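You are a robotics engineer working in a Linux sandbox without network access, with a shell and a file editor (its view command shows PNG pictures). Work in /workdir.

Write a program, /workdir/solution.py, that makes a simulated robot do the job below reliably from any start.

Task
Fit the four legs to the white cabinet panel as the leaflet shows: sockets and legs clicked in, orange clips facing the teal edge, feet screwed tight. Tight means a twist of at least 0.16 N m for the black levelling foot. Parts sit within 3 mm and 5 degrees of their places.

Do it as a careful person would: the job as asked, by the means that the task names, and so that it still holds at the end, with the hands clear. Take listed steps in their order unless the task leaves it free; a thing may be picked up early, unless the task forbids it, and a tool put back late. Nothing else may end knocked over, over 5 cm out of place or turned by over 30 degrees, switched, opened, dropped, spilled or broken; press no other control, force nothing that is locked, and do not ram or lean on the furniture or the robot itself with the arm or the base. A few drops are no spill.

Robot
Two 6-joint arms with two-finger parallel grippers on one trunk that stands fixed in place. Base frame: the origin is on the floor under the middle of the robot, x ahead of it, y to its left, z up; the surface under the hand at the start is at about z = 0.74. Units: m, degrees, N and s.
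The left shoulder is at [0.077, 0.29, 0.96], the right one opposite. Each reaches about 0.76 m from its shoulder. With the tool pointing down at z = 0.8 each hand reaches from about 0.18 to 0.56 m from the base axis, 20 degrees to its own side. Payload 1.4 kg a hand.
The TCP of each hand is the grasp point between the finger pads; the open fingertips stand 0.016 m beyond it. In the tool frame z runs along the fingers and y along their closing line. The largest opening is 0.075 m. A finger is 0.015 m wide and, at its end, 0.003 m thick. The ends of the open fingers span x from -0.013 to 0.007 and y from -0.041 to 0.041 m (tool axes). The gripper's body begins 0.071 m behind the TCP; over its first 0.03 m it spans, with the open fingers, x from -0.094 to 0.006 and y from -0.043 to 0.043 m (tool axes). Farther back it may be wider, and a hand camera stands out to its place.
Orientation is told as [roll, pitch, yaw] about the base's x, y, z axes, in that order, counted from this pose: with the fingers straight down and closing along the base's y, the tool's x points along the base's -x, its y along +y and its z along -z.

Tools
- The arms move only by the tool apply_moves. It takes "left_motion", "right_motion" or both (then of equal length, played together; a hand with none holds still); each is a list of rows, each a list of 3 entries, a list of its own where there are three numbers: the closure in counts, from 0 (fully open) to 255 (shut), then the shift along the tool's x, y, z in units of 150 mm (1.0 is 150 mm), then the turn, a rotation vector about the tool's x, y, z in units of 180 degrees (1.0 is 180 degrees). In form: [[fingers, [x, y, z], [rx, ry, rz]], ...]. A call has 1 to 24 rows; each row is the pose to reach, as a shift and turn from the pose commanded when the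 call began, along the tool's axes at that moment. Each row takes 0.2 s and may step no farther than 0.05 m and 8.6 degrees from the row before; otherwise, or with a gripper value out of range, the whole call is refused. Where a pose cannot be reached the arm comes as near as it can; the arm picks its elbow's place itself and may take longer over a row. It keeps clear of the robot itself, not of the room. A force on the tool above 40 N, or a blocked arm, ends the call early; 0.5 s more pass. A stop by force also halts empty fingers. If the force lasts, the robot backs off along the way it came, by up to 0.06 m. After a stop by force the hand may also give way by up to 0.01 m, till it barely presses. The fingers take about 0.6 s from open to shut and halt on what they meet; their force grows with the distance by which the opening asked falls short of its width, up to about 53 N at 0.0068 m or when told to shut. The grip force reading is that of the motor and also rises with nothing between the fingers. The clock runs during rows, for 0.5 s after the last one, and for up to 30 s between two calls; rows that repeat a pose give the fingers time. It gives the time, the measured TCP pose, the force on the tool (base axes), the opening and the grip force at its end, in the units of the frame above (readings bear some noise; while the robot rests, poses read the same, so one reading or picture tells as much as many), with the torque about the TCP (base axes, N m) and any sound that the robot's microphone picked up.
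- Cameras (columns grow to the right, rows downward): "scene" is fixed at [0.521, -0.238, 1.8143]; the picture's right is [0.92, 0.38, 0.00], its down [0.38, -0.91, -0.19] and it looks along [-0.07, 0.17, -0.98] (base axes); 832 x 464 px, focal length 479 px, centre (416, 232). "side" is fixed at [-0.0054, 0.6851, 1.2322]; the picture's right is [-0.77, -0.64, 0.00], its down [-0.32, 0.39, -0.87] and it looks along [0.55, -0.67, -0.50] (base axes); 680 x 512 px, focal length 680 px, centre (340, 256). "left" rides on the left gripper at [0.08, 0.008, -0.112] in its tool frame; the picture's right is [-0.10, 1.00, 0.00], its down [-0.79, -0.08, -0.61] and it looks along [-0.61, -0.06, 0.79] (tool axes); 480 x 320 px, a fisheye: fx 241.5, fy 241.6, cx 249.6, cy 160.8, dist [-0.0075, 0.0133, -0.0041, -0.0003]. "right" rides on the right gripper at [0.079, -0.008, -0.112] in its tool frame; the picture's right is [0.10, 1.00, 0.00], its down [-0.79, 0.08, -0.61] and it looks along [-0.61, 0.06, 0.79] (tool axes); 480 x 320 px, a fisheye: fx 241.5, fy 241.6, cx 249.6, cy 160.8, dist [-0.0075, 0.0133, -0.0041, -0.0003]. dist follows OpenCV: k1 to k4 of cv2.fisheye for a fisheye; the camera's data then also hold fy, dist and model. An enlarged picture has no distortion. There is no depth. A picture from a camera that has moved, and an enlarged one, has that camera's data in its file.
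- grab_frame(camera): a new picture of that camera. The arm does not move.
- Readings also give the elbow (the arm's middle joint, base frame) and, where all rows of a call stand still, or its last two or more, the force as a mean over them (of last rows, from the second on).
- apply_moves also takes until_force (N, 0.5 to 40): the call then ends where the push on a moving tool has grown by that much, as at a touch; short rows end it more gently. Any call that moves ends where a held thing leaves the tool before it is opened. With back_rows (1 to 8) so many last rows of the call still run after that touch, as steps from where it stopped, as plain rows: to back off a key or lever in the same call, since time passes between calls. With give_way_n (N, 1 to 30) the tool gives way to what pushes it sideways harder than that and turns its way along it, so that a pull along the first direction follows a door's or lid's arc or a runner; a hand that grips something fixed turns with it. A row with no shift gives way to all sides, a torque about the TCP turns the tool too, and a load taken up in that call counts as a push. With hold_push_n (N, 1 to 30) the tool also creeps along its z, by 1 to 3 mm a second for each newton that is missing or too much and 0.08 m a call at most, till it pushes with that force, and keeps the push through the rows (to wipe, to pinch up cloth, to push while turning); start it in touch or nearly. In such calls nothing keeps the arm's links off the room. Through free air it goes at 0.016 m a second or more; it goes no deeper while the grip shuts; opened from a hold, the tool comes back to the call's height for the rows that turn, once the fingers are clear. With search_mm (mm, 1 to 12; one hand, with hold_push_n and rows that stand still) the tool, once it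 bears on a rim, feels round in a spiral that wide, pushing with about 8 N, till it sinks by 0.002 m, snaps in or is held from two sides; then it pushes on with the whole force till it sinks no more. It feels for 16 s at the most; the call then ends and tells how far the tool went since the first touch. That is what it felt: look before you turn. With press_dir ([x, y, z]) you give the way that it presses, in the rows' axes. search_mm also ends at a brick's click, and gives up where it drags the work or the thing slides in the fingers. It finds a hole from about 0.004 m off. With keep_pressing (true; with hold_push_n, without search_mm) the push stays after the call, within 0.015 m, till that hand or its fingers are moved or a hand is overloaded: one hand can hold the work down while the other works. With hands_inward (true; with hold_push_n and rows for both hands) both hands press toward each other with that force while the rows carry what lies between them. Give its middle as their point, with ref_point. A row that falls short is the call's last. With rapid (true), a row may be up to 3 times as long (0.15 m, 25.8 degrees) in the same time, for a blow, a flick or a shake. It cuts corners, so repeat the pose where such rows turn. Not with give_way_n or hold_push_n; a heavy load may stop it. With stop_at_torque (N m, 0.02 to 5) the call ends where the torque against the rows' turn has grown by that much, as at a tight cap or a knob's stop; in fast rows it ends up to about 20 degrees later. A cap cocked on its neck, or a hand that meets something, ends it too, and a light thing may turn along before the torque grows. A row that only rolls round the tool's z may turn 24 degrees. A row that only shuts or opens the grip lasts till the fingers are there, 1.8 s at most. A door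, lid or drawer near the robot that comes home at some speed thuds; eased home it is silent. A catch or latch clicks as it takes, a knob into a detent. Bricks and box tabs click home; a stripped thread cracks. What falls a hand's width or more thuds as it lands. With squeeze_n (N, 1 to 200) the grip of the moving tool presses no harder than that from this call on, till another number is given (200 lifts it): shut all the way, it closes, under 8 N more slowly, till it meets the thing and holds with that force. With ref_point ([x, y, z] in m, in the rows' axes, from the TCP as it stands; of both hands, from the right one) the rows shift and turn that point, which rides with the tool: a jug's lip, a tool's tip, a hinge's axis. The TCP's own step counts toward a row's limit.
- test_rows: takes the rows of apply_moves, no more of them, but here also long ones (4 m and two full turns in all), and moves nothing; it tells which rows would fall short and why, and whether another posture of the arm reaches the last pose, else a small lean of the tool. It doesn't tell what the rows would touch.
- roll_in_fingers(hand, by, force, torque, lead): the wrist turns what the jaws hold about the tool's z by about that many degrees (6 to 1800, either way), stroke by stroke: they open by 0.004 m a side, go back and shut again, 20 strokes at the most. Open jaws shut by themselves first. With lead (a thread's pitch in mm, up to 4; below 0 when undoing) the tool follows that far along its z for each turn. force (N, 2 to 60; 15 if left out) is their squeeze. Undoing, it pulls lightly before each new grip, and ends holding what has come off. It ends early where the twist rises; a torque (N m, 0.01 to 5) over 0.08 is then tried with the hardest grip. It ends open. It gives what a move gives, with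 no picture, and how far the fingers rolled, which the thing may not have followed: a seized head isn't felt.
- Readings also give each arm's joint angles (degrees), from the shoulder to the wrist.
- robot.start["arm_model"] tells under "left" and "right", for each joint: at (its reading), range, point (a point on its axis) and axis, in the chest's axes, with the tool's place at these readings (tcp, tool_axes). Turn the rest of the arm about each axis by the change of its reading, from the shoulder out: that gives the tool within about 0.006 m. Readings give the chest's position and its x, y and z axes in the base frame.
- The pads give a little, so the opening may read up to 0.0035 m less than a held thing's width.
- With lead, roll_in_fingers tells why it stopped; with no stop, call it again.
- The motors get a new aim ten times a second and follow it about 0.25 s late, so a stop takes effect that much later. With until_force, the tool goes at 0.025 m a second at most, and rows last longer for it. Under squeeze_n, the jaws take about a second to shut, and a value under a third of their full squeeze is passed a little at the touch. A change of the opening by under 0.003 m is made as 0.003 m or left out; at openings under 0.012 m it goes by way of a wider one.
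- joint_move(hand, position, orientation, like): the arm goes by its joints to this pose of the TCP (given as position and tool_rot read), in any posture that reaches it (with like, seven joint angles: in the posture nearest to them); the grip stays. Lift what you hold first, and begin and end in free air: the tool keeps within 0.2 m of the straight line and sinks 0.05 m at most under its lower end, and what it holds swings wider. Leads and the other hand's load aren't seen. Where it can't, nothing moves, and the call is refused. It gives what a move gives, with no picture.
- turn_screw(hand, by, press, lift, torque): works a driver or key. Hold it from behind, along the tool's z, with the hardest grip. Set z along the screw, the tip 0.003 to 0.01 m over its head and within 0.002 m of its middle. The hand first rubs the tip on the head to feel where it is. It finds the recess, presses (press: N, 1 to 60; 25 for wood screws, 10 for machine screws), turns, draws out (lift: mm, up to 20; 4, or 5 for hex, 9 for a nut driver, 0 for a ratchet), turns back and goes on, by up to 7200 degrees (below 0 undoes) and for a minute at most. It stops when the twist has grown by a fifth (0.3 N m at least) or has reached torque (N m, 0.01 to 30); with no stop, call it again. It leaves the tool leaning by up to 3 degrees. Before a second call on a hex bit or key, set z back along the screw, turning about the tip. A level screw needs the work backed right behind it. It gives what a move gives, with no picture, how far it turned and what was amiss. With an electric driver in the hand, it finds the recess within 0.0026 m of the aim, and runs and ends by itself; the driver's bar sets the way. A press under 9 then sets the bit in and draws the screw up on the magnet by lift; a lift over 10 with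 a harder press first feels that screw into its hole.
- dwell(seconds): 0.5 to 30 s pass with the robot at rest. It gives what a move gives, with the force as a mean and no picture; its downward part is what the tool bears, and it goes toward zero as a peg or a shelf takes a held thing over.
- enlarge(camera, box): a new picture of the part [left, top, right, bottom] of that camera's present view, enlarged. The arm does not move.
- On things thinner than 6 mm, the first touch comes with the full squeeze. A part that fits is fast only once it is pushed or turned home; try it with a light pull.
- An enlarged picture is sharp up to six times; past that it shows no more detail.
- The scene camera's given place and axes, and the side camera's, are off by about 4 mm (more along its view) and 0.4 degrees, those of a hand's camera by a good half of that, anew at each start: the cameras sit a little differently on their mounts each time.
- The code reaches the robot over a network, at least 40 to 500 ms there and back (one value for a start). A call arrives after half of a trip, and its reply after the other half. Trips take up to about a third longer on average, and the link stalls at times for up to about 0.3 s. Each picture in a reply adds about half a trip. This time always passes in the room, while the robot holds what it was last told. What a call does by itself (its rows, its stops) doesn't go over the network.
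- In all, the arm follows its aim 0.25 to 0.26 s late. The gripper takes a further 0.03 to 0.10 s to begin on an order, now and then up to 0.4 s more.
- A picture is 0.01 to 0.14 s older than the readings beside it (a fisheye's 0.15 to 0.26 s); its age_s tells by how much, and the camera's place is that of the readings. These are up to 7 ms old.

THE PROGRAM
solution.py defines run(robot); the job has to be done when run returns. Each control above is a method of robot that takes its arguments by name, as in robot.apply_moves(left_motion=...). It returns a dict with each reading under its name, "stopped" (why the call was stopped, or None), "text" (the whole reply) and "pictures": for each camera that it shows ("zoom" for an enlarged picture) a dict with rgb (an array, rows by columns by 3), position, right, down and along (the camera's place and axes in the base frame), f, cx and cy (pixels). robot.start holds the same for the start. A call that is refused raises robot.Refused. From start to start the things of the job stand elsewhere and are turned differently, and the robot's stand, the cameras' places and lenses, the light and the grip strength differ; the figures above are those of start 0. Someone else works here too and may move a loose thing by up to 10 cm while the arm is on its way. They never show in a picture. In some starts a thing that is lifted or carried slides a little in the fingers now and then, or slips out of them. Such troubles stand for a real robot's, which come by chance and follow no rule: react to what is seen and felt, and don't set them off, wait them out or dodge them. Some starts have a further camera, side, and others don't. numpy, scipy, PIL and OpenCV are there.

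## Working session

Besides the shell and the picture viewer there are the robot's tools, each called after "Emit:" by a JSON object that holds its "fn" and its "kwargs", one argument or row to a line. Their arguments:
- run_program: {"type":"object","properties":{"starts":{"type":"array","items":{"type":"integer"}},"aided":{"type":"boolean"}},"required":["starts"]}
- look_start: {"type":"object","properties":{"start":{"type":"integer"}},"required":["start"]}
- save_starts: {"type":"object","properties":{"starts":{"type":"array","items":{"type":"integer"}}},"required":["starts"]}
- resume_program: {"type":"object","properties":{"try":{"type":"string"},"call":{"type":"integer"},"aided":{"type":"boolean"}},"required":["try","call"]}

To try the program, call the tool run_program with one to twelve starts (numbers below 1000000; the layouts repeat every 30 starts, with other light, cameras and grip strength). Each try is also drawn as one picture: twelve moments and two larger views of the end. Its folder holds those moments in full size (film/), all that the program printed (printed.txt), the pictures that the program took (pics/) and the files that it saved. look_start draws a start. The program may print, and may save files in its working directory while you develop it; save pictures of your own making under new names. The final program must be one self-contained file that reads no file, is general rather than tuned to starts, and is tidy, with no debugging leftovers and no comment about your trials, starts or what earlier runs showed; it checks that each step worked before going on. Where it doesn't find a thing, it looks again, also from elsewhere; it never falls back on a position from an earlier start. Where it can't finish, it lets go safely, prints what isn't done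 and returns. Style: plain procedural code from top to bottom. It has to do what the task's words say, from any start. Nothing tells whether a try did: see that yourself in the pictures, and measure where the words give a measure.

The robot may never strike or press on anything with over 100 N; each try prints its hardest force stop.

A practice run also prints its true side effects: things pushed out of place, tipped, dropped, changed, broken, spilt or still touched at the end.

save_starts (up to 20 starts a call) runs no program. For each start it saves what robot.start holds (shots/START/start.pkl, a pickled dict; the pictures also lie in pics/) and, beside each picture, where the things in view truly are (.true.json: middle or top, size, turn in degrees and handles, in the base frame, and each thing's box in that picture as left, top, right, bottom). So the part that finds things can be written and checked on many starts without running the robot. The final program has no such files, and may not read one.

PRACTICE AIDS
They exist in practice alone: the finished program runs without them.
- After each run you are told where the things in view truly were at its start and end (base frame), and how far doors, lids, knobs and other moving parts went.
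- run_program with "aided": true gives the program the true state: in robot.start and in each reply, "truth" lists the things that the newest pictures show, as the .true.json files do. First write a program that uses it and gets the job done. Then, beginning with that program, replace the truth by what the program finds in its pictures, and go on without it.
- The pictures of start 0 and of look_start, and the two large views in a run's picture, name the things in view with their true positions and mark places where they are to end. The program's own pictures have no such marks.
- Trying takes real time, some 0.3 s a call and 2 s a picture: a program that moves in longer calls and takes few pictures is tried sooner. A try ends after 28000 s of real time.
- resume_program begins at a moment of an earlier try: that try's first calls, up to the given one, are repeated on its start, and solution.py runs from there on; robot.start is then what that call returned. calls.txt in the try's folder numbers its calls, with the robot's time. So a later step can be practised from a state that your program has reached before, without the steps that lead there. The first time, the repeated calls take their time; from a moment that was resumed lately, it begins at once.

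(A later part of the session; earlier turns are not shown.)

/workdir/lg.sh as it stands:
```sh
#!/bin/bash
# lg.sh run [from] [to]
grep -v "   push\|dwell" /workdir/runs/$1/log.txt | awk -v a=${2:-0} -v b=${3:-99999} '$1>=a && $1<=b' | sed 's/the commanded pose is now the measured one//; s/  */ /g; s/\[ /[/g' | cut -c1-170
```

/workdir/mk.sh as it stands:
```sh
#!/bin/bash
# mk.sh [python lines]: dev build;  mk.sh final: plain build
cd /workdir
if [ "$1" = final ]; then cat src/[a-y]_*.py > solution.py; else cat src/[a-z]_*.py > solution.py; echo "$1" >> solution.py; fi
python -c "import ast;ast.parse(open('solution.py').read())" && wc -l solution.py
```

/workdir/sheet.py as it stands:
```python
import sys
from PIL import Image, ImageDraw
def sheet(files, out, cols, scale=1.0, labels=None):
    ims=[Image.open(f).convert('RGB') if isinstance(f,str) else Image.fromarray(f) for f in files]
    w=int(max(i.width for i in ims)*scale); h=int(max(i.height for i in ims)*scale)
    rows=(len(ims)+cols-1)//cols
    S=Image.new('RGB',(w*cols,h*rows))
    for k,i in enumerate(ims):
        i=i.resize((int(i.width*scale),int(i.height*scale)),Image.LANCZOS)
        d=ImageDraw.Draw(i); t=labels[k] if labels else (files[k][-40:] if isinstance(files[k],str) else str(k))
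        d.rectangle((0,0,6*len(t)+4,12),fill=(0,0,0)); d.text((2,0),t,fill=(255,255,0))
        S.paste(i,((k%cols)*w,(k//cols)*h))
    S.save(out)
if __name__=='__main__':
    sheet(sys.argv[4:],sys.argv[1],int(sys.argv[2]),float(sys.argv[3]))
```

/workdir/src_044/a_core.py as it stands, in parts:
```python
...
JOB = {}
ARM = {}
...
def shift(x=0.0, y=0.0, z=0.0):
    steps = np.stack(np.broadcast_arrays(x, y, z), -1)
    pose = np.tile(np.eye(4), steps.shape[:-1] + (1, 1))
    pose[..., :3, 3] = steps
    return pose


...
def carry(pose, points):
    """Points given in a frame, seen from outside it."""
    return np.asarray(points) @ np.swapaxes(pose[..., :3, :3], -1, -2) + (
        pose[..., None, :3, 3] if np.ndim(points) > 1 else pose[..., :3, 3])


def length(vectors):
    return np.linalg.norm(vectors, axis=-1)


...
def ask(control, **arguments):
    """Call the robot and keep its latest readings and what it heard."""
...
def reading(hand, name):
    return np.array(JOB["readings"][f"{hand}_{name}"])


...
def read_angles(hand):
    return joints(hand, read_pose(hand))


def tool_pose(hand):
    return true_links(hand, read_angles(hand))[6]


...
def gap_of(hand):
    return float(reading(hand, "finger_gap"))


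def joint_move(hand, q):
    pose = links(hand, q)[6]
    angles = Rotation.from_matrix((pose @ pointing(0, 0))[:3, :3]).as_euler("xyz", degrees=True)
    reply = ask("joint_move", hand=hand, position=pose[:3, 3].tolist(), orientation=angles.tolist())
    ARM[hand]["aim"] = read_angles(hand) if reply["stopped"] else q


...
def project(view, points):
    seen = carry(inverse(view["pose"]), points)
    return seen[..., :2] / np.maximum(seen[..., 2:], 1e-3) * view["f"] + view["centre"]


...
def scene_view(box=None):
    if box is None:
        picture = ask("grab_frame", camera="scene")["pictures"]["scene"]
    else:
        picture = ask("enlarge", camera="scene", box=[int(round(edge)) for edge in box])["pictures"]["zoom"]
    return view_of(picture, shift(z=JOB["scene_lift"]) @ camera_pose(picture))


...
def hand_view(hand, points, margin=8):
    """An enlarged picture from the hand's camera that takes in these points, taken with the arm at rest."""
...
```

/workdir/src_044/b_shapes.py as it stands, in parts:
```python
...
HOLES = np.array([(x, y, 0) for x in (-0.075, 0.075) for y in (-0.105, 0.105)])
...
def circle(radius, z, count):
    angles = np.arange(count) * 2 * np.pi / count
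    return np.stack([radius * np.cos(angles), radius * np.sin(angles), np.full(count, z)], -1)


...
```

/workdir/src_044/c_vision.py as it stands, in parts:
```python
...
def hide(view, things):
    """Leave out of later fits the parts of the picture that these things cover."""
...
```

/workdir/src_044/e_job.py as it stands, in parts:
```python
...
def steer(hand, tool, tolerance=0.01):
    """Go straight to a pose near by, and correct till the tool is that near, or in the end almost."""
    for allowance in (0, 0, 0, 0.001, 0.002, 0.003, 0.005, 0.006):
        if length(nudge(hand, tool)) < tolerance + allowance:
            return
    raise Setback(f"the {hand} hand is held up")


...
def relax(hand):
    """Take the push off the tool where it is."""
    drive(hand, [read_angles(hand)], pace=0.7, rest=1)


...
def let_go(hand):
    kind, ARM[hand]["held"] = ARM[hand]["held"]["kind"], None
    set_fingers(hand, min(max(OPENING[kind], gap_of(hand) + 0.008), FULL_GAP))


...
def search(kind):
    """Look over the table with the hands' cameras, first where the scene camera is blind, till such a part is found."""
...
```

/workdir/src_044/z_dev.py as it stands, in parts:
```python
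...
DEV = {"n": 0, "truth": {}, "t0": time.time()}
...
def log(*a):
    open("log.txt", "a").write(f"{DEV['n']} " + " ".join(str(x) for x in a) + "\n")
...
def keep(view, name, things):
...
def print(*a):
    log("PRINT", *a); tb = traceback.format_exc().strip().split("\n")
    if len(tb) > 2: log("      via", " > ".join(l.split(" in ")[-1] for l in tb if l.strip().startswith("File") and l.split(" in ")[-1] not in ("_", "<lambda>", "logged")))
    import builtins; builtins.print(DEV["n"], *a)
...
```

```bash
cd /workdir; ./lg.sh 043_start160 1055 1110; grep -n "^10[789][0-9]" runs/043_start160/calls.txt | cut -c1-200 | head -30; ls runs/043_start160 | grep "_1[01][0-9][0-9]"
```

```text
1060 survey f panel [397.4 -41.8] -179.8 off [4.4 -0.8 0. ]
1060 STEP ('foot', 3) t 2410
1060 plan right 2.3 [189.9 -179.8 756.6] tilt 3 
1064 look_at share 0.84 found 104 moved [-1.2 -1. -0.8] 2deg err[-1.7 0.1 -1.2] tilt 5/0
1072 shut 0.055 tilt 10
1075 in_hand share 0.42 found 60 moved [2.3 0.2 -2.8] [0. 0.2 0. ] err[-2.6 -0.4 2.3] tilt 5/0
1078 in_hand share 0.92 found 60 moved [-1.3 -1.5 1.3] [0.4 -2. 0.1] err[-1.7 2.2 -3.8] tilt 2/5
1079 at_hole share 1.00 found 42 moved [0.2 0.1 0. ] [-0. 0. 0.1] | leg 0.80 20 top [-0.6 0.5 0. ] tilt 1.2
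1084 enters True [-3.1 2.3 -8.4] tilt 17
1085 sinks True [-3. 2.5 -1. ]
1090 at_hole share 1.00 found 47 moved [0.5 -0.2 0.1] [-0.1 -0. -0.1] | foot 0.27 106 top [-0.7 1.7 -3. ] tilt 0.4
1090 turned 0
1090 PRINT Setback: the foot does not stand in its place.
1090 via persist > fit_part > screw_tight > look_at_hole > see_fitted
1098 survey panel [397.3 -41.9] -179.9 off [4.3 -0.9 0. ]
1098 STEP ('foot', 3) t 2464
1101 at_hole share 1.00 found 40 moved [0. 0.8 0.1] [-0. -0. 0.1] | foot 0.20 105 top [-0.9 0.3 -4.7] tilt 2.7
1101 turned 0
1101 PRINT Setback: the foot does not stand in its place.
1101 via persist > fit_part > screw_tight > look_at_hole > see_fitted
1109 survey panel [397.3 -41.9] -179.9 off [4.3 -0.9 0. ]
1109 STEP ('foot', 3) t 2477
1070:1070 2259.7 s apply_moves
1071:1071 2261.6 s apply_moves
1072:1072 2263.5 s apply_moves
1073:1073 2265.3 s apply_moves
1074:1074 2267.4 s apply_moves
1075:1075 2267.7 s enlarge
1076:1076 2274.3 s apply_moves
1077:1077 2275.6 s apply_moves
1078:1078 2276.0 s enlarge
1079:1079 2277.2 s enlarge
1080:1080 2279.3 s apply_moves
1081:1081 2281.2 s apply_moves
1082:1082 2283.0 s apply_moves
1083:1083 2284.9 s apply_moves
1084:1084 2286.6 s apply_moves
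1085:1085 2288.4 s apply_moves
1086:1086 2289.7 s apply_moves
1087:1087 2291.5 s apply_moves
1088:1088 2293.8 s apply_moves
1089:1089 2296.3 s apply_moves
1090:1090 2296.7 s enlarge
1091:1091 2302.6 s apply_moves
1092:1092 2305.1 s apply_moves
1093:1093 2306.1 s joint_move
1094:1094 2306.5 s grab_frame
1095:1095 2309.0 s enlarge
1096:1096 2309.6 s enlarge
1097:1097 2310.1 s enlarge
1098:1098 2310.6 s enlarge
1099:1099 2316.7 s apply_moves
s_1060.pkl
s_1098.pkl
s_1109.pkl
s_1179.pkl
state_1060.pkl
state_1098.pkl
state_1109.pkl
state_1179.pkl
z_1060_survey.jpg
z_1064_at.jpg
z_1064_at.pkl
z_1075_hand.jpg
z_1075_hand.pkl
z_1078_hand.jpg
z_1078_hand.pkl
z_1079_hole.jpg
z_1079_hole.pkl
z_1090_hole.jpg
z_1090_hole.pkl
z_1098_survey.jpg
z_1101_hole.jpg
z_1101_hole.pkl
z_1109_survey.jpg
z_1112_search.jpg
z_1112_search.pkl
z_1117_search.jpg
z_1117_search.pkl
z_1119_search.jpg
z_1119_search.pkl
z_1124_search.jpg
z_1124_search.pkl
z_1126_search.jpg
z_1126_search.pkl
z_1128_search.jpg
z_1128_search.pkl
z_1134_search.jpg
z_1134_search.pkl
z_1136_search.jpg
z_1136_search.pkl
z_1142_search.jpg
z_1142_search.pkl
z_1147_search.jpg
z_1147_search.pkl
z_1152_search.jpg
z_1152_search.pkl
z_1157_search.jpg
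z_1157_search.pkl
z_1161_search.jpg
z_1161_search.pkl
z_1163_search.jpg
z_1163_search.pkl
z_1168_search.jpg
z_1168_search.pkl
z_1172_search.jpg
z_1172_search.pkl
z_1179_survey.jpg
z_1181_search.jpg
z_1181_search.pkl
z_1186_search.jpg
z_1186_search.pkl
z_1189_search.jpg
z_1189_search.pkl
z_1193_search.jpg
z_1193_search.pkl
z_1197_search.jpg
z_1197_search.pkl
```

```bash
cd /workdir; python sheet.py v/a.png 3 1 runs/043_start160/z_1075_hand.jpg runs/043_start160/z_1078_hand.jpg runs/043_start160/z_1079_hole.jpg; cat > exp_a.py <<'EOF'
def script():
    for hand in ("right",):
        ARM[hand]["aim"] = read_angles(hand)
        pts = carry(JOB["panel"]["pose"], HOLES[3] + np.vstack([circle(0.04, 0.06, 8), circle(0.04, 0.15, 8)]))
        v = hand_view(hand, pts); hide(v, []); keep(v, "x", [])
        sv = scene_view(); p = project(sv, pts); sv = scene_view([*(p.min(0) - 8), *(p.max(0) + 8)]); hide(sv, []); keep(sv, "y", [])
        log([t for t in DEV["truth"] if "foot" in t["name"] or "leg" in t["name"]])
        r = ask("grab_frame", camera="left")
        try:
            Image.fromarray(ask("grab_frame", camera="side")["pictures"]["side"]["rgb"]).save("side.png")
        except Exception as e: log(e)
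DEV.update(resume="/workdir/runs/043_start160/z_1079_hole.pkl", script=script)
EOF
./mk.sh "$(cat exp_a.py)"
```

```text
2201 solution.py
```

View /workdir/v/a.png

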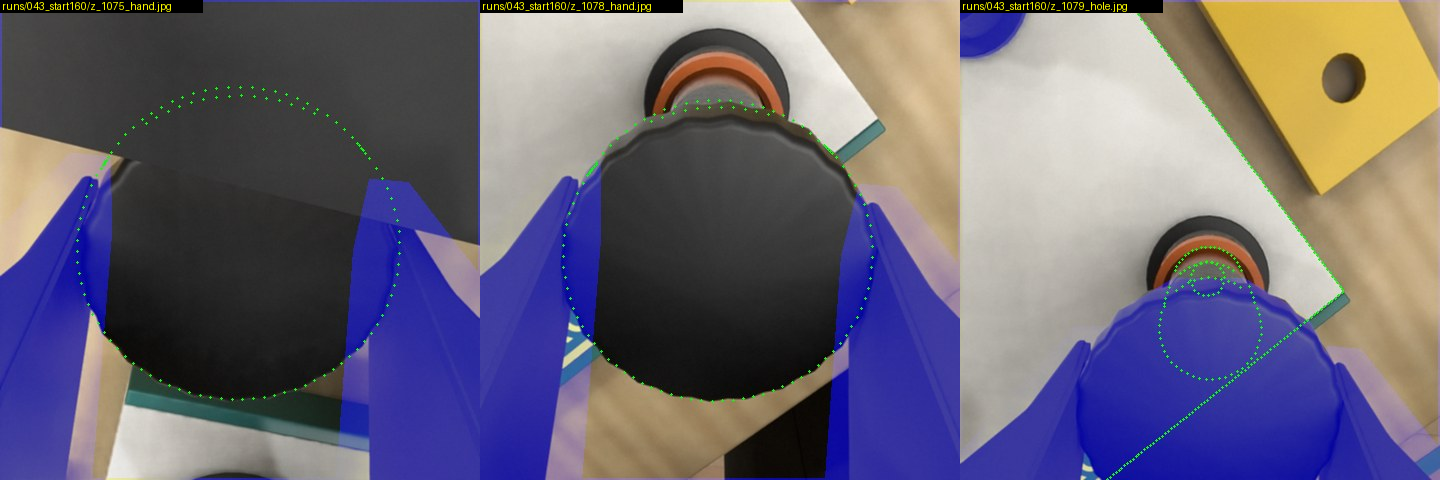

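Emit:
{"fn": "resume_program", "kwargs": {
  "try": "043_start160",
  "call": 1085,
  "aided": true
}}

```text
start 160: the program ran to its end; ended at 2294 s after 7 calls; force stops 0; side effects: leg foot is still touched; picture: runs/045_start160/film.png
truly, at the start (base frame, m): white cabinet panel middle [0.395, -0.039, 0.749], turned -89.0 degrees; orange plinth clip middle [0.532, 0.298, 0.748], turned 8.0 degrees; orange plinth clip middle [0.531, -0.272, 0.748], turned -136.0 degrees; black leg socket middle [0.39, 0.187, 0.764], turned -90.0 degrees; grey cabinet leg middle [0.269, 0.167, 0.756], turned 94.0 degrees; black levelling foot middle [0.454, 0.287, 0.757], turned 173.0 degrees; black leg socket middle [0.345, -0.242, 0.764], turned -94.0 degrees; grey cabinet leg middle [0.395, -0.32, 0.756], turned -81.0 degrees; black levelling foot middle [0.186, -0.18, 0.757], turned 26.0 degrees; black leg socket middle [0.558, 0.216, 0.76], turned 83.0 degrees; grey cabinet leg middle [0.343, 0.348, 0.756], turned -121.0 degrees; black levelling foot middle [0.289, 0.244, 0.757], turned -4.0 degrees; black leg socket middle [0.435, -0.247, 0.764], turned -94.0 degrees; grey cabinet leg middle [0.694, -0.266, 0.756], turned 58.0 degrees; black levelling foot middle [0.245, -0.281, 0.757], turned -102.0 degrees; socket rack middle [0.435, 0.187, 0.748], turned -90.0 degrees
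truly, at the end (base frame, m): white cabinet panel middle [0.39, -0.041, 0.749], turned -90.0 degrees; orange plinth clip middle [0.309, 0.063, 0.794], turned -90.0 degrees; orange plinth clip middle [0.31, -0.147, 0.794], turned -89.0 degrees; black leg socket middle [0.468, 0.064, 0.766], turned 91.0 degrees; grey cabinet leg middle [0.468, 0.064, 0.813], turned 109.0 degrees; black levelling foot middle [0.468, 0.064, 0.859], turned 138.0 degrees; black leg socket middle [0.319, -0.147, 0.766], turned -51.0 degrees; grey cabinet leg middle [0.469, -0.146, 0.813], turned -90.0 degrees; black levelling foot middle [0.317, -0.146, 0.873], turned 152.0 degrees; black leg socket middle [0.318, 0.063, 0.766], turned 109.0 degrees; grey cabinet leg middle [0.318, 0.063, 0.813], turned 65.0 degrees; black levelling foot middle [0.318, 0.063, 0.859], turned -64.0 degrees; black leg socket middle [0.469, -0.146, 0.766], turned -93.0 degrees; grey cabinet leg middle [0.319, -0.147, 0.813], turned 28.0 degrees; black levelling foot middle [0.469, -0.146, 0.859], turned 74.0 degrees; socket rack middle [0.39, -0.245, 0.748], turned -94.0 degrees
```

```bash
cd /workdir; ls runs/045_start160; cat runs/045_start160/log.txt | cut -c1-2500; python sheet.py v/a.png 3 1 runs/045_start160/z_*.jpg
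```

```text
calls.txt
film
film.png
log.txt
pics
printed.txt
side.png
solution.py
z_1082_x.jpg
z_1082_x.pkl
z_1084_y.jpg
z_1084_y.pkl
1081    dwell
1084 [{'name': 'black leg socket', 'centre': [0.468, 0.064, 0.766], 'size': [0.056, 0.056, 0.04], 'yaw': 91.0, 'tilt': 0, 'foot_top_z': [0.746, 0.786]}, {'name': 'grey cabinet leg', 'centre': [0.468, 0.064, 0.813], 'size': [0.032, 0.032, 0.1], 'yaw': 109.0, 'tilt': 0, 'foot_top_z': [0.763, 0.863]}, {'name': 'black levelling foot', 'centre': [0.468, 0.064, 0.859], 'size': [0.056, 0.056, 0.034], 'yaw': 138.0, 'tilt': 0, 'foot_top_z': [0.842, 0.876]}, {'name': 'black leg socket', 'centre': [0.319, -0.147, 0.766], 'size': [0.056, 0.056, 0.04], 'yaw': -51.0, 'tilt': 0, 'foot_top_z': [0.746, 0.786]}, {'name': 'grey cabinet leg', 'centre': [0.469, -0.146, 0.813], 'size': [0.032, 0.032, 0.1], 'yaw': -90.0, 'tilt': 0, 'foot_top_z': [0.763, 0.863]}, {'name': 'black levelling foot', 'centre': [0.317, -0.146, 0.873], 'size': [0.056, 0.056, 0.034], 'yaw': 152.0, 'tilt': 7, 'foot_top_z': [0.852, 0.894]}, {'name': 'black leg socket', 'centre': [0.318, 0.063, 0.766], 'size': [0.056, 0.056, 0.04], 'yaw': 109.0, 'tilt': 0, 'foot_top_z': [0.746, 0.786]}, {'name': 'grey cabinet leg', 'centre': [0.318, 0.063, 0.813], 'size': [0.032, 0.032, 0.1], 'yaw': 65.0, 'tilt': 0, 'foot_top_z': [0.763, 0.863]}, {'name': 'black levelling foot', 'centre': [0.318, 0.063, 0.859], 'size': [0.056, 0.056, 0.034], 'yaw': -64.0, 'tilt': 0, 'foot_top_z': [0.842, 0.876]}, {'name': 'black leg socket', 'centre': [0.469, -0.146, 0.766], 'size': [0.056, 0.056, 0.04], 'yaw': -93.0, 'tilt': 0, 'foot_top_z': [0.746, 0.786]}, {'name': 'grey cabinet leg', 'centre': [0.319, -0.147, 0.813], 'size': [0.032, 0.032, 0.1], 'yaw': 28.0, 'tilt': 0, 'foot_top_z': [0.763, 0.863]}, {'name':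 'black levelling foot', 'centre': [0.469, -0.146, 0.859], 'size': [0.056, 0.056, 0.034], 'yaw': 74.0, 'tilt': 0, 'foot_top_z': [0.842, 0.876]}]
1086 END t 2598
```

View /workdir/v/a.png

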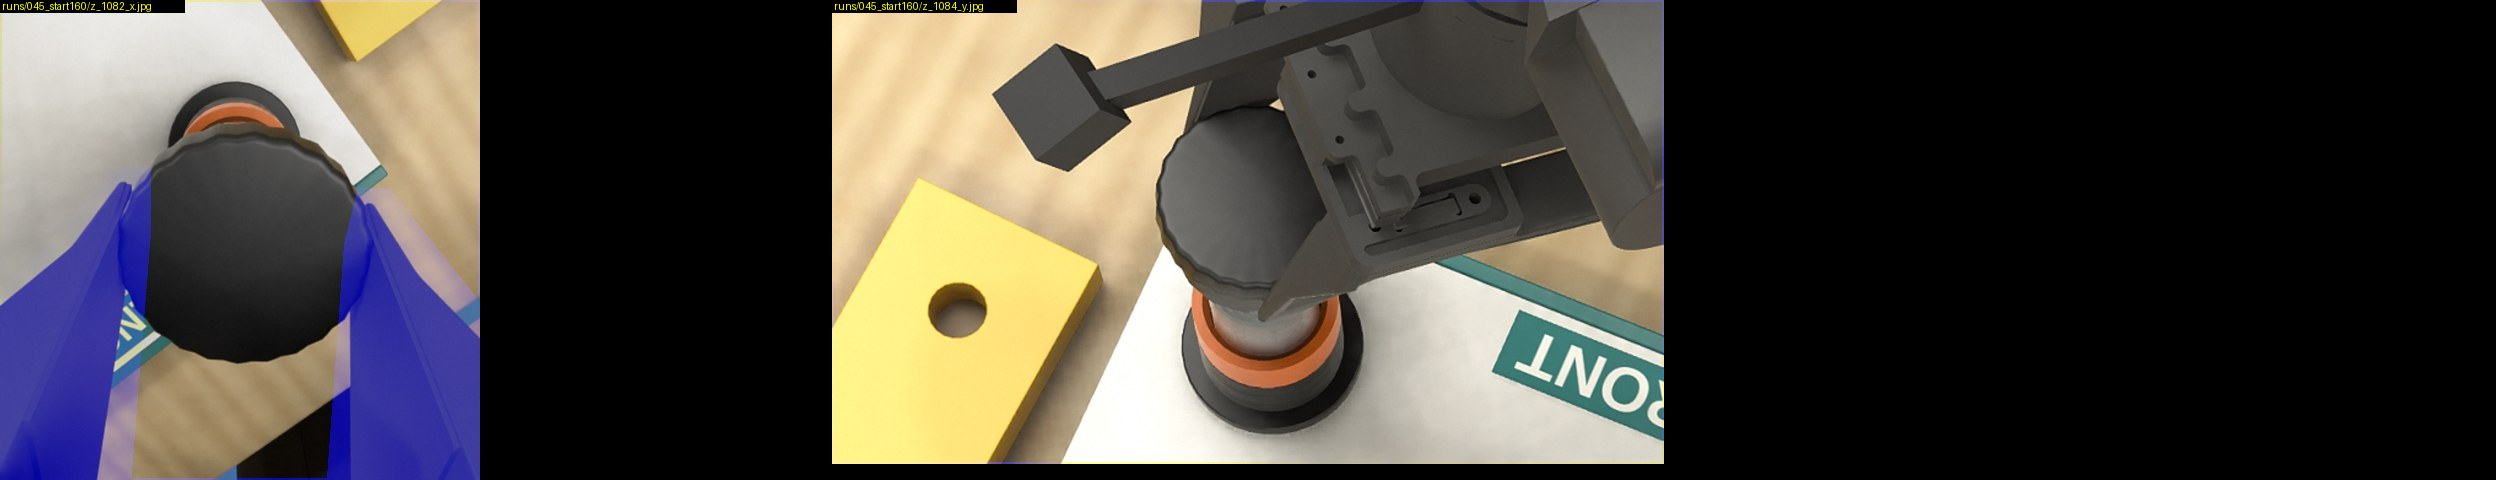

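```bash
cd /workdir; cat > exp_a.py <<'EOF'
def script():
    hand = "right"
    pts = carry(JOB["panel"]["pose"], HOLES[3] + np.vstack([circle(0.05, 0.06, 8), circle(0.05, 0.16, 8)]))
    def shot(name):
        sv = scene_view(); T = DEV["truth"]; p = project(sv, pts); sv = scene_view([*(p.min(0) - 8), *(p.max(0) + 8)]); hide(sv, []); keep(sv, name, [])
        t = min([t for t in T if "foot" in t["name"]], key=lambda t: length(np.array(t["centre"]) - (0.319, -0.147, 0.87)))
        log(name, t["centre"], t["tilt"], "tool", tool_pose(hand)[:3, 3] * 1000, gap_of(hand), reading(hand, "wrist_force"))
    joint_move(hand, read_angles(hand)); shot("a")
    here = tool_pose(hand)
    relax(hand); shot("b")
    let_go(hand); shot("c")
    tool = shift(0.003, -0.0025, 0.001) @ here
    for z in (0.01, 0.039):
        steer(hand, shift(z=z) @ tool, 0.012); shot("d")
DEV.update(resume="/workdir/runs/043_start160/z_1079_hole.pkl", script=script)
EOF
./mk.sh "$(cat exp_a.py)"
```

```text
2204 solution.py
```

Emit:
{"fn": "resume_program", "kwargs": {
  "try": "043_start160",
  "call": 1085,
  "aided": true
}}

```text
start 160: the program ran to its end; ended at 2302 s after 15 calls; force stops 0; side effects: none; picture: runs/046_start160/film.png
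truly, at the start (base frame, m): white cabinet panel middle [0.395, -0.039, 0.749], turned -89.0 degrees; orange plinth clip middle [0.532, 0.298, 0.748], turned 8.0 degrees; orange plinth clip middle [0.531, -0.272, 0.748], turned -136.0 degrees; black leg socket middle [0.39, 0.187, 0.764], turned -90.0 degrees; grey cabinet leg middle [0.269, 0.167, 0.756], turned 94.0 degrees; black levelling foot middle [0.454, 0.287, 0.757], turned 173.0 degrees; black leg socket middle [0.345, -0.242, 0.764], turned -94.0 degrees; grey cabinet leg middle [0.395, -0.32, 0.756], turned -81.0 degrees; black levelling foot middle [0.186, -0.18, 0.757], turned 26.0 degrees; black leg socket middle [0.558, 0.216, 0.76], turned 83.0 degrees; grey cabinet leg middle [0.343, 0.348, 0.756], turned -121.0 degrees; black levelling foot middle [0.289, 0.244, 0.757], turned -4.0 degrees; black leg socket middle [0.435, -0.247, 0.764], turned -94.0 degrees; grey cabinet leg middle [0.694, -0.266, 0.756], turned 58.0 degrees; black levelling foot middle [0.245, -0.281, 0.757], turned -102.0 degrees; socket rack middle [0.435, 0.187, 0.748], turned -90.0 degrees
truly, at the end (base frame, m): white cabinet panel middle [0.39, -0.041, 0.749], turned -90.0 degrees; orange plinth clip middle [0.309, 0.063, 0.794], turned -90.0 degrees; orange plinth clip middle [0.31, -0.147, 0.794], turned -89.0 degrees; black leg socket middle [0.468, 0.064, 0.766], turned 91.0 degrees; grey cabinet leg middle [0.468, 0.064, 0.813], turned 109.0 degrees; black levelling foot middle [0.468, 0.064, 0.859], turned 138.0 degrees; black leg socket middle [0.319, -0.147, 0.766], turned -51.0 degrees; grey cabinet leg middle [0.469, -0.146, 0.813], turned -90.0 degrees; black levelling foot middle [0.319, -0.147,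 0.871], turned 157.0 degrees; black leg socket middle [0.318, 0.063, 0.766], turned 109.0 degrees; grey cabinet leg middle [0.318, 0.063, 0.813], turned 65.0 degrees; black levelling foot middle [0.318, 0.063, 0.859], turned -64.0 degrees; black leg socket middle [0.469, -0.146, 0.766], turned -93.0 degrees; grey cabinet leg middle [0.319, -0.147, 0.813], turned 28.0 degrees; black levelling foot middle [0.469, -0.146, 0.859], turned 74.0 degrees; socket rack middle [0.39, -0.245, 0.748], turned -94.0 degrees
```

```bash
cd /workdir; cat runs/046_start160/log.txt | cut -c1-200; python sheet.py v/a.png 3 0.6 runs/046_start160/z_*.jpg; sed -n 1084,1090p runs/043_start160/calls.txt; ls runs/043_start160/film; cat runs/043_start160/printed.txt | tail -20
```

```text
1082 a [0.317, -0.143, 0.909] 5 tool [ 320.7 -144.7  922.4] 0.055 [2.5 5.  0.3]
1085 b [0.317, -0.143, 0.909] 5 tool [ 320.7 -144.6  922.1] 0.055 [ 0.6 -0.6  0.1]
1088 c [0.319, -0.147, 0.871] 0 tool [ 320.6 -144.5  922.1] 0.0719 [-0.4  1.   0.9]
1091 d [0.319, -0.147, 0.871] 0 tool [ 324.3 -145.7  933.5] 0.0719 [-0.6  0.4 -1.2]
1094 d [0.319, -0.147, 0.871] 0 tool [ 323.5 -146.8  963.9] 0.0719 [-0.6  0.4 -1.3]
1094 END t 22
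1084 2286.6 s apply_moves
1085 2288.4 s apply_moves
1086 2289.7 s apply_moves
1087 2291.5 s apply_moves
1088 2293.8 s apply_moves
1089 2296.3 s apply_moves
1090 2296.7 s enlarge
00_0s.png
01_119s.png
02_248s.png
03_530s.png
04_854s.png
05_1166s.png
06_1671s.png
07_2077s.png
08_2328s.png
09_2672s.png
10_2905s.png
11_3164s.png
314 Setback: the leg is not where it was.
579 Setback: the leg does not go in.
1090 Setback: the foot does not stand in its place.
1101 Setback: the foot does not stand in its place.
1172 Setback: no foot can be reached.
1238 Setback: no foot can be reached.
1266 Setback: the foot is not where it was.
1334 Setback: no foot can be reached.
1392 Setback: no foot can be reached.
1416 Setback: the foot is not where it was.
1442 Setback: the foot is not where it was.
1450 Not done: the foot at hole 3
```

View /workdir/v/a.png

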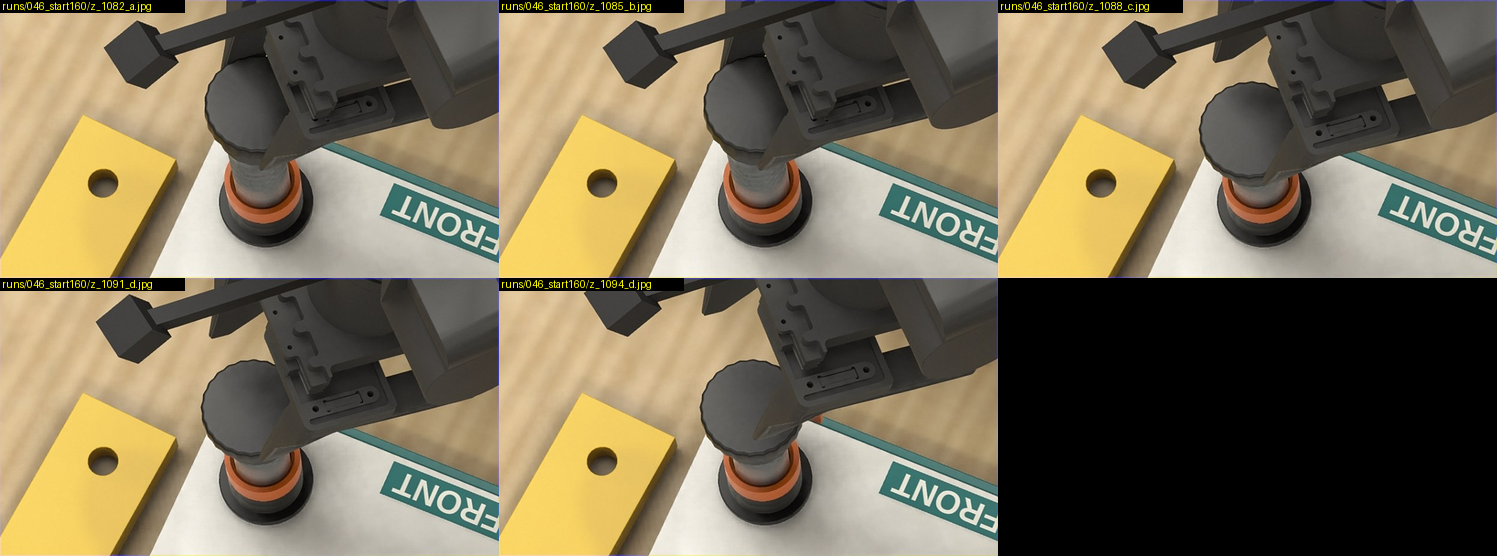

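```bash
cd /workdir; sed -i 's/    joint_move(hand, read_angles(hand)); shot("a")/    JOB["readings"] = JOB["robot"].start; shot("a"); joint_move(hand, read_angles(hand))/' exp_a.py; ./mk.sh "$(cat exp_a.py)"
```

```text
2204 solution.py
```

Emit:
{"fn": "resume_program", "kwargs": {
  "try": "043_start160",
  "call": 1085,
  "aided": true
}}

```text
start 160: the program ran to its end; ended at 2302 s after 15 calls; force stops 0; side effects: none; picture: runs/047_start160/film.png
truly, at the start (base frame, m): white cabinet panel middle [0.395, -0.039, 0.749], turned -89.0 degrees; orange plinth clip middle [0.532, 0.298, 0.748], turned 8.0 degrees; orange plinth clip middle [0.531, -0.272, 0.748], turned -136.0 degrees; black leg socket middle [0.39, 0.187, 0.764], turned -90.0 degrees; grey cabinet leg middle [0.269, 0.167, 0.756], turned 94.0 degrees; black levelling foot middle [0.454, 0.287, 0.757], turned 173.0 degrees; black leg socket middle [0.345, -0.242, 0.764], turned -94.0 degrees; grey cabinet leg middle [0.395, -0.32, 0.756], turned -81.0 degrees; black levelling foot middle [0.186, -0.18, 0.757], turned 26.0 degrees; black leg socket middle [0.558, 0.216, 0.76], turned 83.0 degrees; grey cabinet leg middle [0.343, 0.348, 0.756], turned -121.0 degrees; black levelling foot middle [0.289, 0.244, 0.757], turned -4.0 degrees; black leg socket middle [0.435, -0.247, 0.764], turned -94.0 degrees; grey cabinet leg middle [0.694, -0.266, 0.756], turned 58.0 degrees; black levelling foot middle [0.245, -0.281, 0.757], turned -102.0 degrees; socket rack middle [0.435, 0.187, 0.748], turned -90.0 degrees
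truly, at the end (base frame, m): white cabinet panel middle [0.39, -0.041, 0.749], turned -90.0 degrees; orange plinth clip middle [0.309, 0.063, 0.794], turned -90.0 degrees; orange plinth clip middle [0.31, -0.147, 0.794], turned -89.0 degrees; black leg socket middle [0.468, 0.064, 0.766], turned 91.0 degrees; grey cabinet leg middle [0.468, 0.064, 0.813], turned 109.0 degrees; black levelling foot middle [0.468, 0.064, 0.859], turned 138.0 degrees; black leg socket middle [0.319, -0.147, 0.766], turned -51.0 degrees; grey cabinet leg middle [0.469, -0.146, 0.813], turned -90.0 degrees; black levelling foot middle [0.328, -0.149, 0.869], turned 165.0 degrees; black leg socket middle [0.318, 0.063, 0.766], turned 109.0 degrees; grey cabinet leg middle [0.318, 0.063, 0.813], turned 65.0 degrees; black levelling foot middle [0.318, 0.063, 0.859], turned -64.0 degrees; black leg socket middle [0.469, -0.146, 0.766], turned -93.0 degrees; grey cabinet leg middle [0.319, -0.147, 0.813], turned 28.0 degrees; black levelling foot middle [0.469, -0.146, 0.859], turned 74.0 degrees; socket rack middle [0.39, -0.245, 0.748], turned -94.0 degrees
```

```bash
cd /workdir; cat runs/047_start160/log.txt | cut -c1-200; python sheet.py v/a.png 3 0.6 runs/047_start160/z_*.jpg
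```

```text
1081 a [0.317, -0.146, 0.873] 7 tool [ 319.9 -145.9  886.7] 0.055 [1.4 0.  1.4]
1085 b [0.317, -0.146, 0.873] 7 tool [ 319.9 -146.2  886.7] 0.055 [ 0.5 -0.1  0.3]
1088 c [0.328, -0.149, 0.869] 32 tool [ 320.  -146.3  886.7] 0.0719 [-0.1 -0.5 -0.3]
1091 d [0.328, -0.149, 0.869] 32 tool [ 323.7 -147.9  898.1] 0.0719 [-0.4  0.5 -1.7]
1094 d [0.328, -0.149, 0.869] 32 tool [ 323.8 -148.6  928.8] 0.0719 [0.1 0.4 0. ]
1094 END t 31
```

View /workdir/v/a.png

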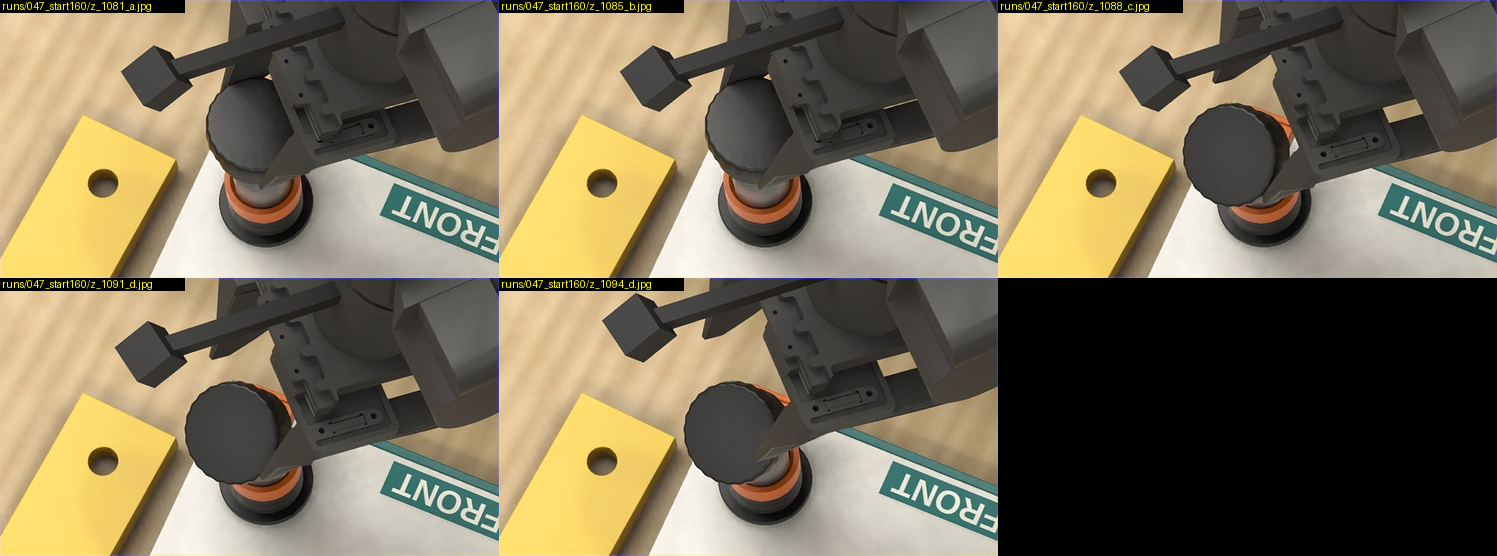

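```bash
cd /workdir; cat > t46.py <<'EOF'
import re,glob,sys
kind=sys.argv[1]
for d in sorted(sum([glob.glob(f'runs/{p}_*') for p in sys.argv[2:]],[])):
    cur=None; rows=[]
    for l in open(d+'/log.txt'):
        l=re.sub(r' +',' ',l).replace('[ ','[').strip()
        if 'STEP' in l: cur=kind in l
        if not cur: continue
        w=l.split()
        if w[1]=='look_at': rows=[f"{d[5:]} {w[0]} at "+l.split('tilt ')[1].split()[0]]
        elif w[1]=='shut': rows.append('grip '+w[-1])
        elif w[1]=='in_hand' and 'err' in l:
            m=re.search(r'share (\S+) found \S+ moved \[.*?\] \[(.*?)\] err\[(.*?)\] tilt (\S+)',l); rows.append(f"| {m[1]} sw {m[2].split()[1]} {m[4]}")
        elif w[1]=='enters': rows.append('| e '+l.split('enters ')[1])
        elif w[1]=='sinks': rows.append('s '+l.split('sinks ')[1]); print(' '.join(rows)); rows=['   ']
EOF
python t46.py foot 041 043
```

```text
041_start111 457 at 2/0 grip 28 | 0.99 sw 0. 2/0 | 0.89 sw 0.1 0/2 | e True [-2.9 2.3 -7.4] tilt 30 s True [-2.1 2.5 2.1]
041_start111 594 at 2/0 grip 29 | 1.00 sw 0.9 1/0 | 1.00 sw 0.8 0/1 | e True [-1.5 0.1 -11.6] tilt 28 s True [-1.2 0.3 -1.7]
041_start111 724 at 2/0 grip 2 | 1.00 sw 0.3 2/0 | 0.99 sw 0.2 0/2 | e True [1.2 2.7 -10.5] tilt 1 s True [1.8 2.4 -1. ]
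041_start111 844 at 2/0 grip 2 | 1.00 sw 0.8 2/0 | 1.00 sw -0.2 0/3 | e True [1.2 -1.2 -10.2] tilt 1 s True [0.8 -1.3 -0.8]
041_start128 623 at 2/0 grip 54 | 0.92 sw 1.2 1/1 | 0.97 sw 0.8 1/0 | e True [-2.5 3.4 -11.3] tilt 55 s True [-1.8 3.3 -0.8]
041_start128 828 at 1/0 grip 37 | 0.99 sw 0.5 2/1 | 0.97 sw -0.1 1/2 | e True [-2.2 -2.5 -10. ] tilt 38 s True [-2.3 -1.2 0.4]
041_start128 983 at 1/0 grip 23 | 1.00 sw -0.1 1/0 | 0.94 sw 0.7 1/1 | e True [1.4 2.5 -11. ] tilt 22 s True [1.4 2.1 -1. ]
041_start128 1095 at 2/0 grip 1 | 1.00 sw 0.6 2/0 | 0.93 sw -0.2 0/3 | e True [0.1 -1.2 -9.9] tilt 1 s True [0.7 -1.9 -0.1]
041_start130 462 at 2/0 grip 14 | 0.96 sw 0.5 3/1 | 0.97 sw 0. 0/2 | e True [-0.9 1.7 -9.8] tilt 15 s True [-1.1 1.3 0.4]
041_start130 636 at 2/0 grip 6 | 1.00 sw 0.4 2/0 | 1.00 sw -0.1 0/2 | e True [-0.2 -0.7 -10.4] tilt 8 s True [-0.3 -0.5 -1.3]
041_start130 808 at 1/0 grip 7 | 1.00 sw -0.2 1/0 | 0.93 sw -0.3 1/1 | e True [-0.7 -0.5 -9.9] tilt 8 s True [-0.5 -0.2 -0.3]
041_start131 780 at 1/0 grip 29 | 0.99 sw 0.8 3/1 | 0.97 sw -0.3 0/2 | e True [-2.1 1. -9.6] tilt 31 s True [-2.3 0. 0.2]
041_start131 909 at 3/0 grip 12 | 1.00 sw -2. 5/0 | 1.00 sw 1.4 2/5 | e True [-3. 2.4 -11. ] tilt 16 s True [-1.4 0.8 -0.7]
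041_start131 1029 at 2/0 grip 2 | 1.00 sw 0.1 2/0 | 0.99 sw 0.4 0/2 | e True [0.2 1.7 -5.6] tilt 1 s True [0.3 1. 0. ]
041_start131 1153 at 2/0 grip 44 | 0.87 sw -0.3 2/1 | 0.88 sw 0.2 1/0 | e True [-0.7 3. -10. ] tilt 45 s True [0.2 3.5 -0.2]
041_start132 457 at 1/0 grip 14 | 1.00 sw -0.5 2/0 | 0.94 sw 0.2 0/2 | e True [-0.8 2.8 -11.8] tilt 16 s True [-0.9 2.6 -1.6]
041_start132 583 at 1/0 grip 7 | 1.00 sw 2.1 1/0 | 0.80 sw -1.5 1/1 | e True [0.9 -3.4 -10.9] tilt 7 s True [1.1 -4.2 -1.3]
041_start132 703 at 2/0 grip 2 | 1.00 sw 0.1 2/1 | 0.99 sw 0.3 1/2 | e True [-0.6 -1. -9. ] tilt 1 s True [0.4 0.2 0.4]
041_start132 826 at 4/0 grip 12 | 1.00 sw 2.7 1/0 | 0.96 sw -0. 2/2 | e True [-1.5 1.3 -5.3] tilt 12 s True [-1. 0.7 -0.5]
043_start133 487 at 1/0 grip 44 | 0.99 sw -0.4 1/1 | 0.96 sw 0.1 0/1 | e True [-2.3 -0.2 -7.7] tilt 45 s True [-1.8 -0.3 -0. ]
043_start133 647 at 2/0 grip 29 | 1.00 sw 1.1 2/1 | 0.92 sw -0.2 0/2 | e True [-3.6 -1.4 -9.9] tilt 31 s True [-3.4 -0.2 -0. ]
043_start133 783 at 1/0 grip 7 | 1.00 sw -0.4 1/0 | 0.97 sw -0.7 1/1 | e True [0.5 -2.9 -10.5] tilt 9 s True [0.9 -3.6 -0.4]
043_start133 910 at 1/0 grip 36 | 0.98 sw 0.3 2/1 | 0.99 sw 0.1 1/1 | e True [-3.2 0.3 -10.2] tilt 38 s True [-2.7 0.6 -0.3]
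043_start135 496 at 2/0 grip 29 | 0.90 sw 0.4 2/0 | 0.90 sw 0.1 0/1 | e True [-2.4 0.8 -8.9] tilt 31 s True [-2.1 1.4 1.3]
043_start135 634 at 2/0 grip 21 | 1.00 sw 0.5 2/0 | 1.00 sw -0.3 1/2 | e True [-1.4 -1.7 -9.9] tilt 23 s True [-1.2 -1.7 -0.1]
043_start135 760 at 2/0 grip 2 | 0.97 sw 0.3 2/0 | 0.97 sw -1.1 1/3 | e True [-0.4 -1.1 -8.4] tilt 1 s True [0.1 -0.8 0.3]
043_start135 891 at 1/0 grip 29 | 0.99 sw 0.7 3/0 | 0.97 sw -0.1 0/2 | e True [-1.6 2.1 -9.7] tilt 31 s True [-2. 1.7 0.8]
043_start136 546 at 1/0 grip 44 | 0.98 sw -0.2 1/0 | 0.92 sw 0.1 0/1 | e True [-2.2 -3.6 -10. ] tilt 45 s True [-1.2 -4.1 0.4]
043_start136 698 at 2/0 grip 28 | 0.97 sw 0.3 2/0 | 0.92 sw -0.2 0/2 | e True [-2.2 1.9 -9.7] tilt 30 s True [-1.8 1.9 1.2]
043_start136 839 at 1/0 grip 13 | 1.00 sw 0.9 2/1 | 0.97 sw -0.3 1/3 | e True [-0.9 -1.9 -8.8] tilt 16 s True [-1.3 -0.9 0.8]
043_start136 969 at 2/0 grip 2 | 1.00 sw 0.2 2/0 | 1.00 sw -0.7 1/2 | e True [0.1 1.4 -10.1] tilt 0 s True [-0.2 1.2 -0.6]
043_start138 673 at 2/0 grip 36 | 0.92 sw -0.4 2/0 | 0.90 sw -0.2 0/2 | e True [-3.2 -1.8 -9.8] tilt 37 s True [-3.5 -0.4 -0.1]
043_start138 838 at 1/0 grip 23 | 1.00 sw -0.6 1/1 | 1.00 sw 0.6 0/0 | e True [-0.8 1.5 -11.2] tilt 23 s True [-0.4 0.6 0.1]
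043_start138 992 at 1/0 grip 7 | 1.00 sw 2.7 1/1 | 0.93 sw -0.9 1/2 | e True [0.4 -2.7 -10.5] tilt 6 s True [1.1 -3.1 -0.7]
043_start138 1104 at 2/0 grip 2 | 1.00 sw 0.1 2/0 | 1.00 sw 0.1 0/2 | e True [-0.5 -0.2 -9.5] tilt 1 s True [-0.4 0.8 -0.3]
043_start139 461 at 2/0 grip 13 | 1.00 sw 1.6 1/1 | 0.87 sw -0.1 0/1 | e True [0.2 2.7 -10.4] tilt 14 s True [-0.2 2. -1.6]
043_start139 589 at 2/0 grip 2 | 1.00 sw 0.4 2/1 | 0.98 sw -0. 0/2 | e True [-0.2 0.6 -10.7] tilt 1 s True [0.3 0.7 -0.5]
043_start139 709 at 2/0 grip 2 | 1.00 sw -0. 2/0 | 1.00 sw 0.2 1/2 | e True [0.5 0.6 -8.4] tilt 1 s True [0.6 0.2 -0.4]
043_start139 835 at 2/0 grip 2 | 1.00 sw 0.1 2/1 | 0.93 sw 0. 0/2 | e True [0.3 1.5 -9.9] tilt 0 s True [0.2 0.4 -0.9]
043_start140 482 at 1/0 grip 29 | 1.00 sw 0.8 2/0 | 0.97 sw -0.1 0/2 | e True [-1.9 -1.2 -9.9] tilt 31 s True [-1.5 -1.4 -0.1]
043_start140 632 at 4/0 grip 11 | 1.00 sw -2.8 7/0 | 0.93 sw 0.4 1/7 | e True [-0.7 3.1 -11.4] tilt 18 s True [-0.3 4.7 -0.9]
043_start140 764 at 2/0 grip 2 | 1.00 sw 0.4 2/1 | 0.95 sw -0.1 1/3 | e True [0.4 -1.4 -9.5] tilt 1 s True [0.5 -1.1 -0.1]
043_start140 894 at 1/0 grip 29 | 1.00 sw 0.5 2/0 | 1.00 sw -0.1 0/2 | e True [-1.3 -2.8 -8.8] tilt 31 s True [-1.8 -2.3 1.8]
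043_start160 712 at 2/0 grip 13 | 1.00 sw -1.9 4/0 | 1.00 sw -0.7 1/4 | e True [-2.5 -1.2 -10.3] tilt 18 s True [-1.5 -0.4 -0.2]
043_start160 839 at 1/0 grip 6 | 1.00 sw 2. 1/1 | 0.97 sw 0.9 1/1 | e True [-2.4 0.3 -7. ] tilt 5 s True [-0.4 0.3 -1.5]
043_start160 950 at 1/0 grip 1 | 1.00 sw 0.8 2/0 | 0.96 sw -0.2 1/2 | e True [-0.2 0.4 -6.6] tilt 1 s True [0.5 1.4 -1. ]
043_start160 1064 at 5/0 grip 10 | 0.42 sw 0.2 5/0 | 0.92 sw -2. 2/5 | e True [-3.1 2.3 -8.4] tilt 17 s True [-3. 2.5 -1. ]
```

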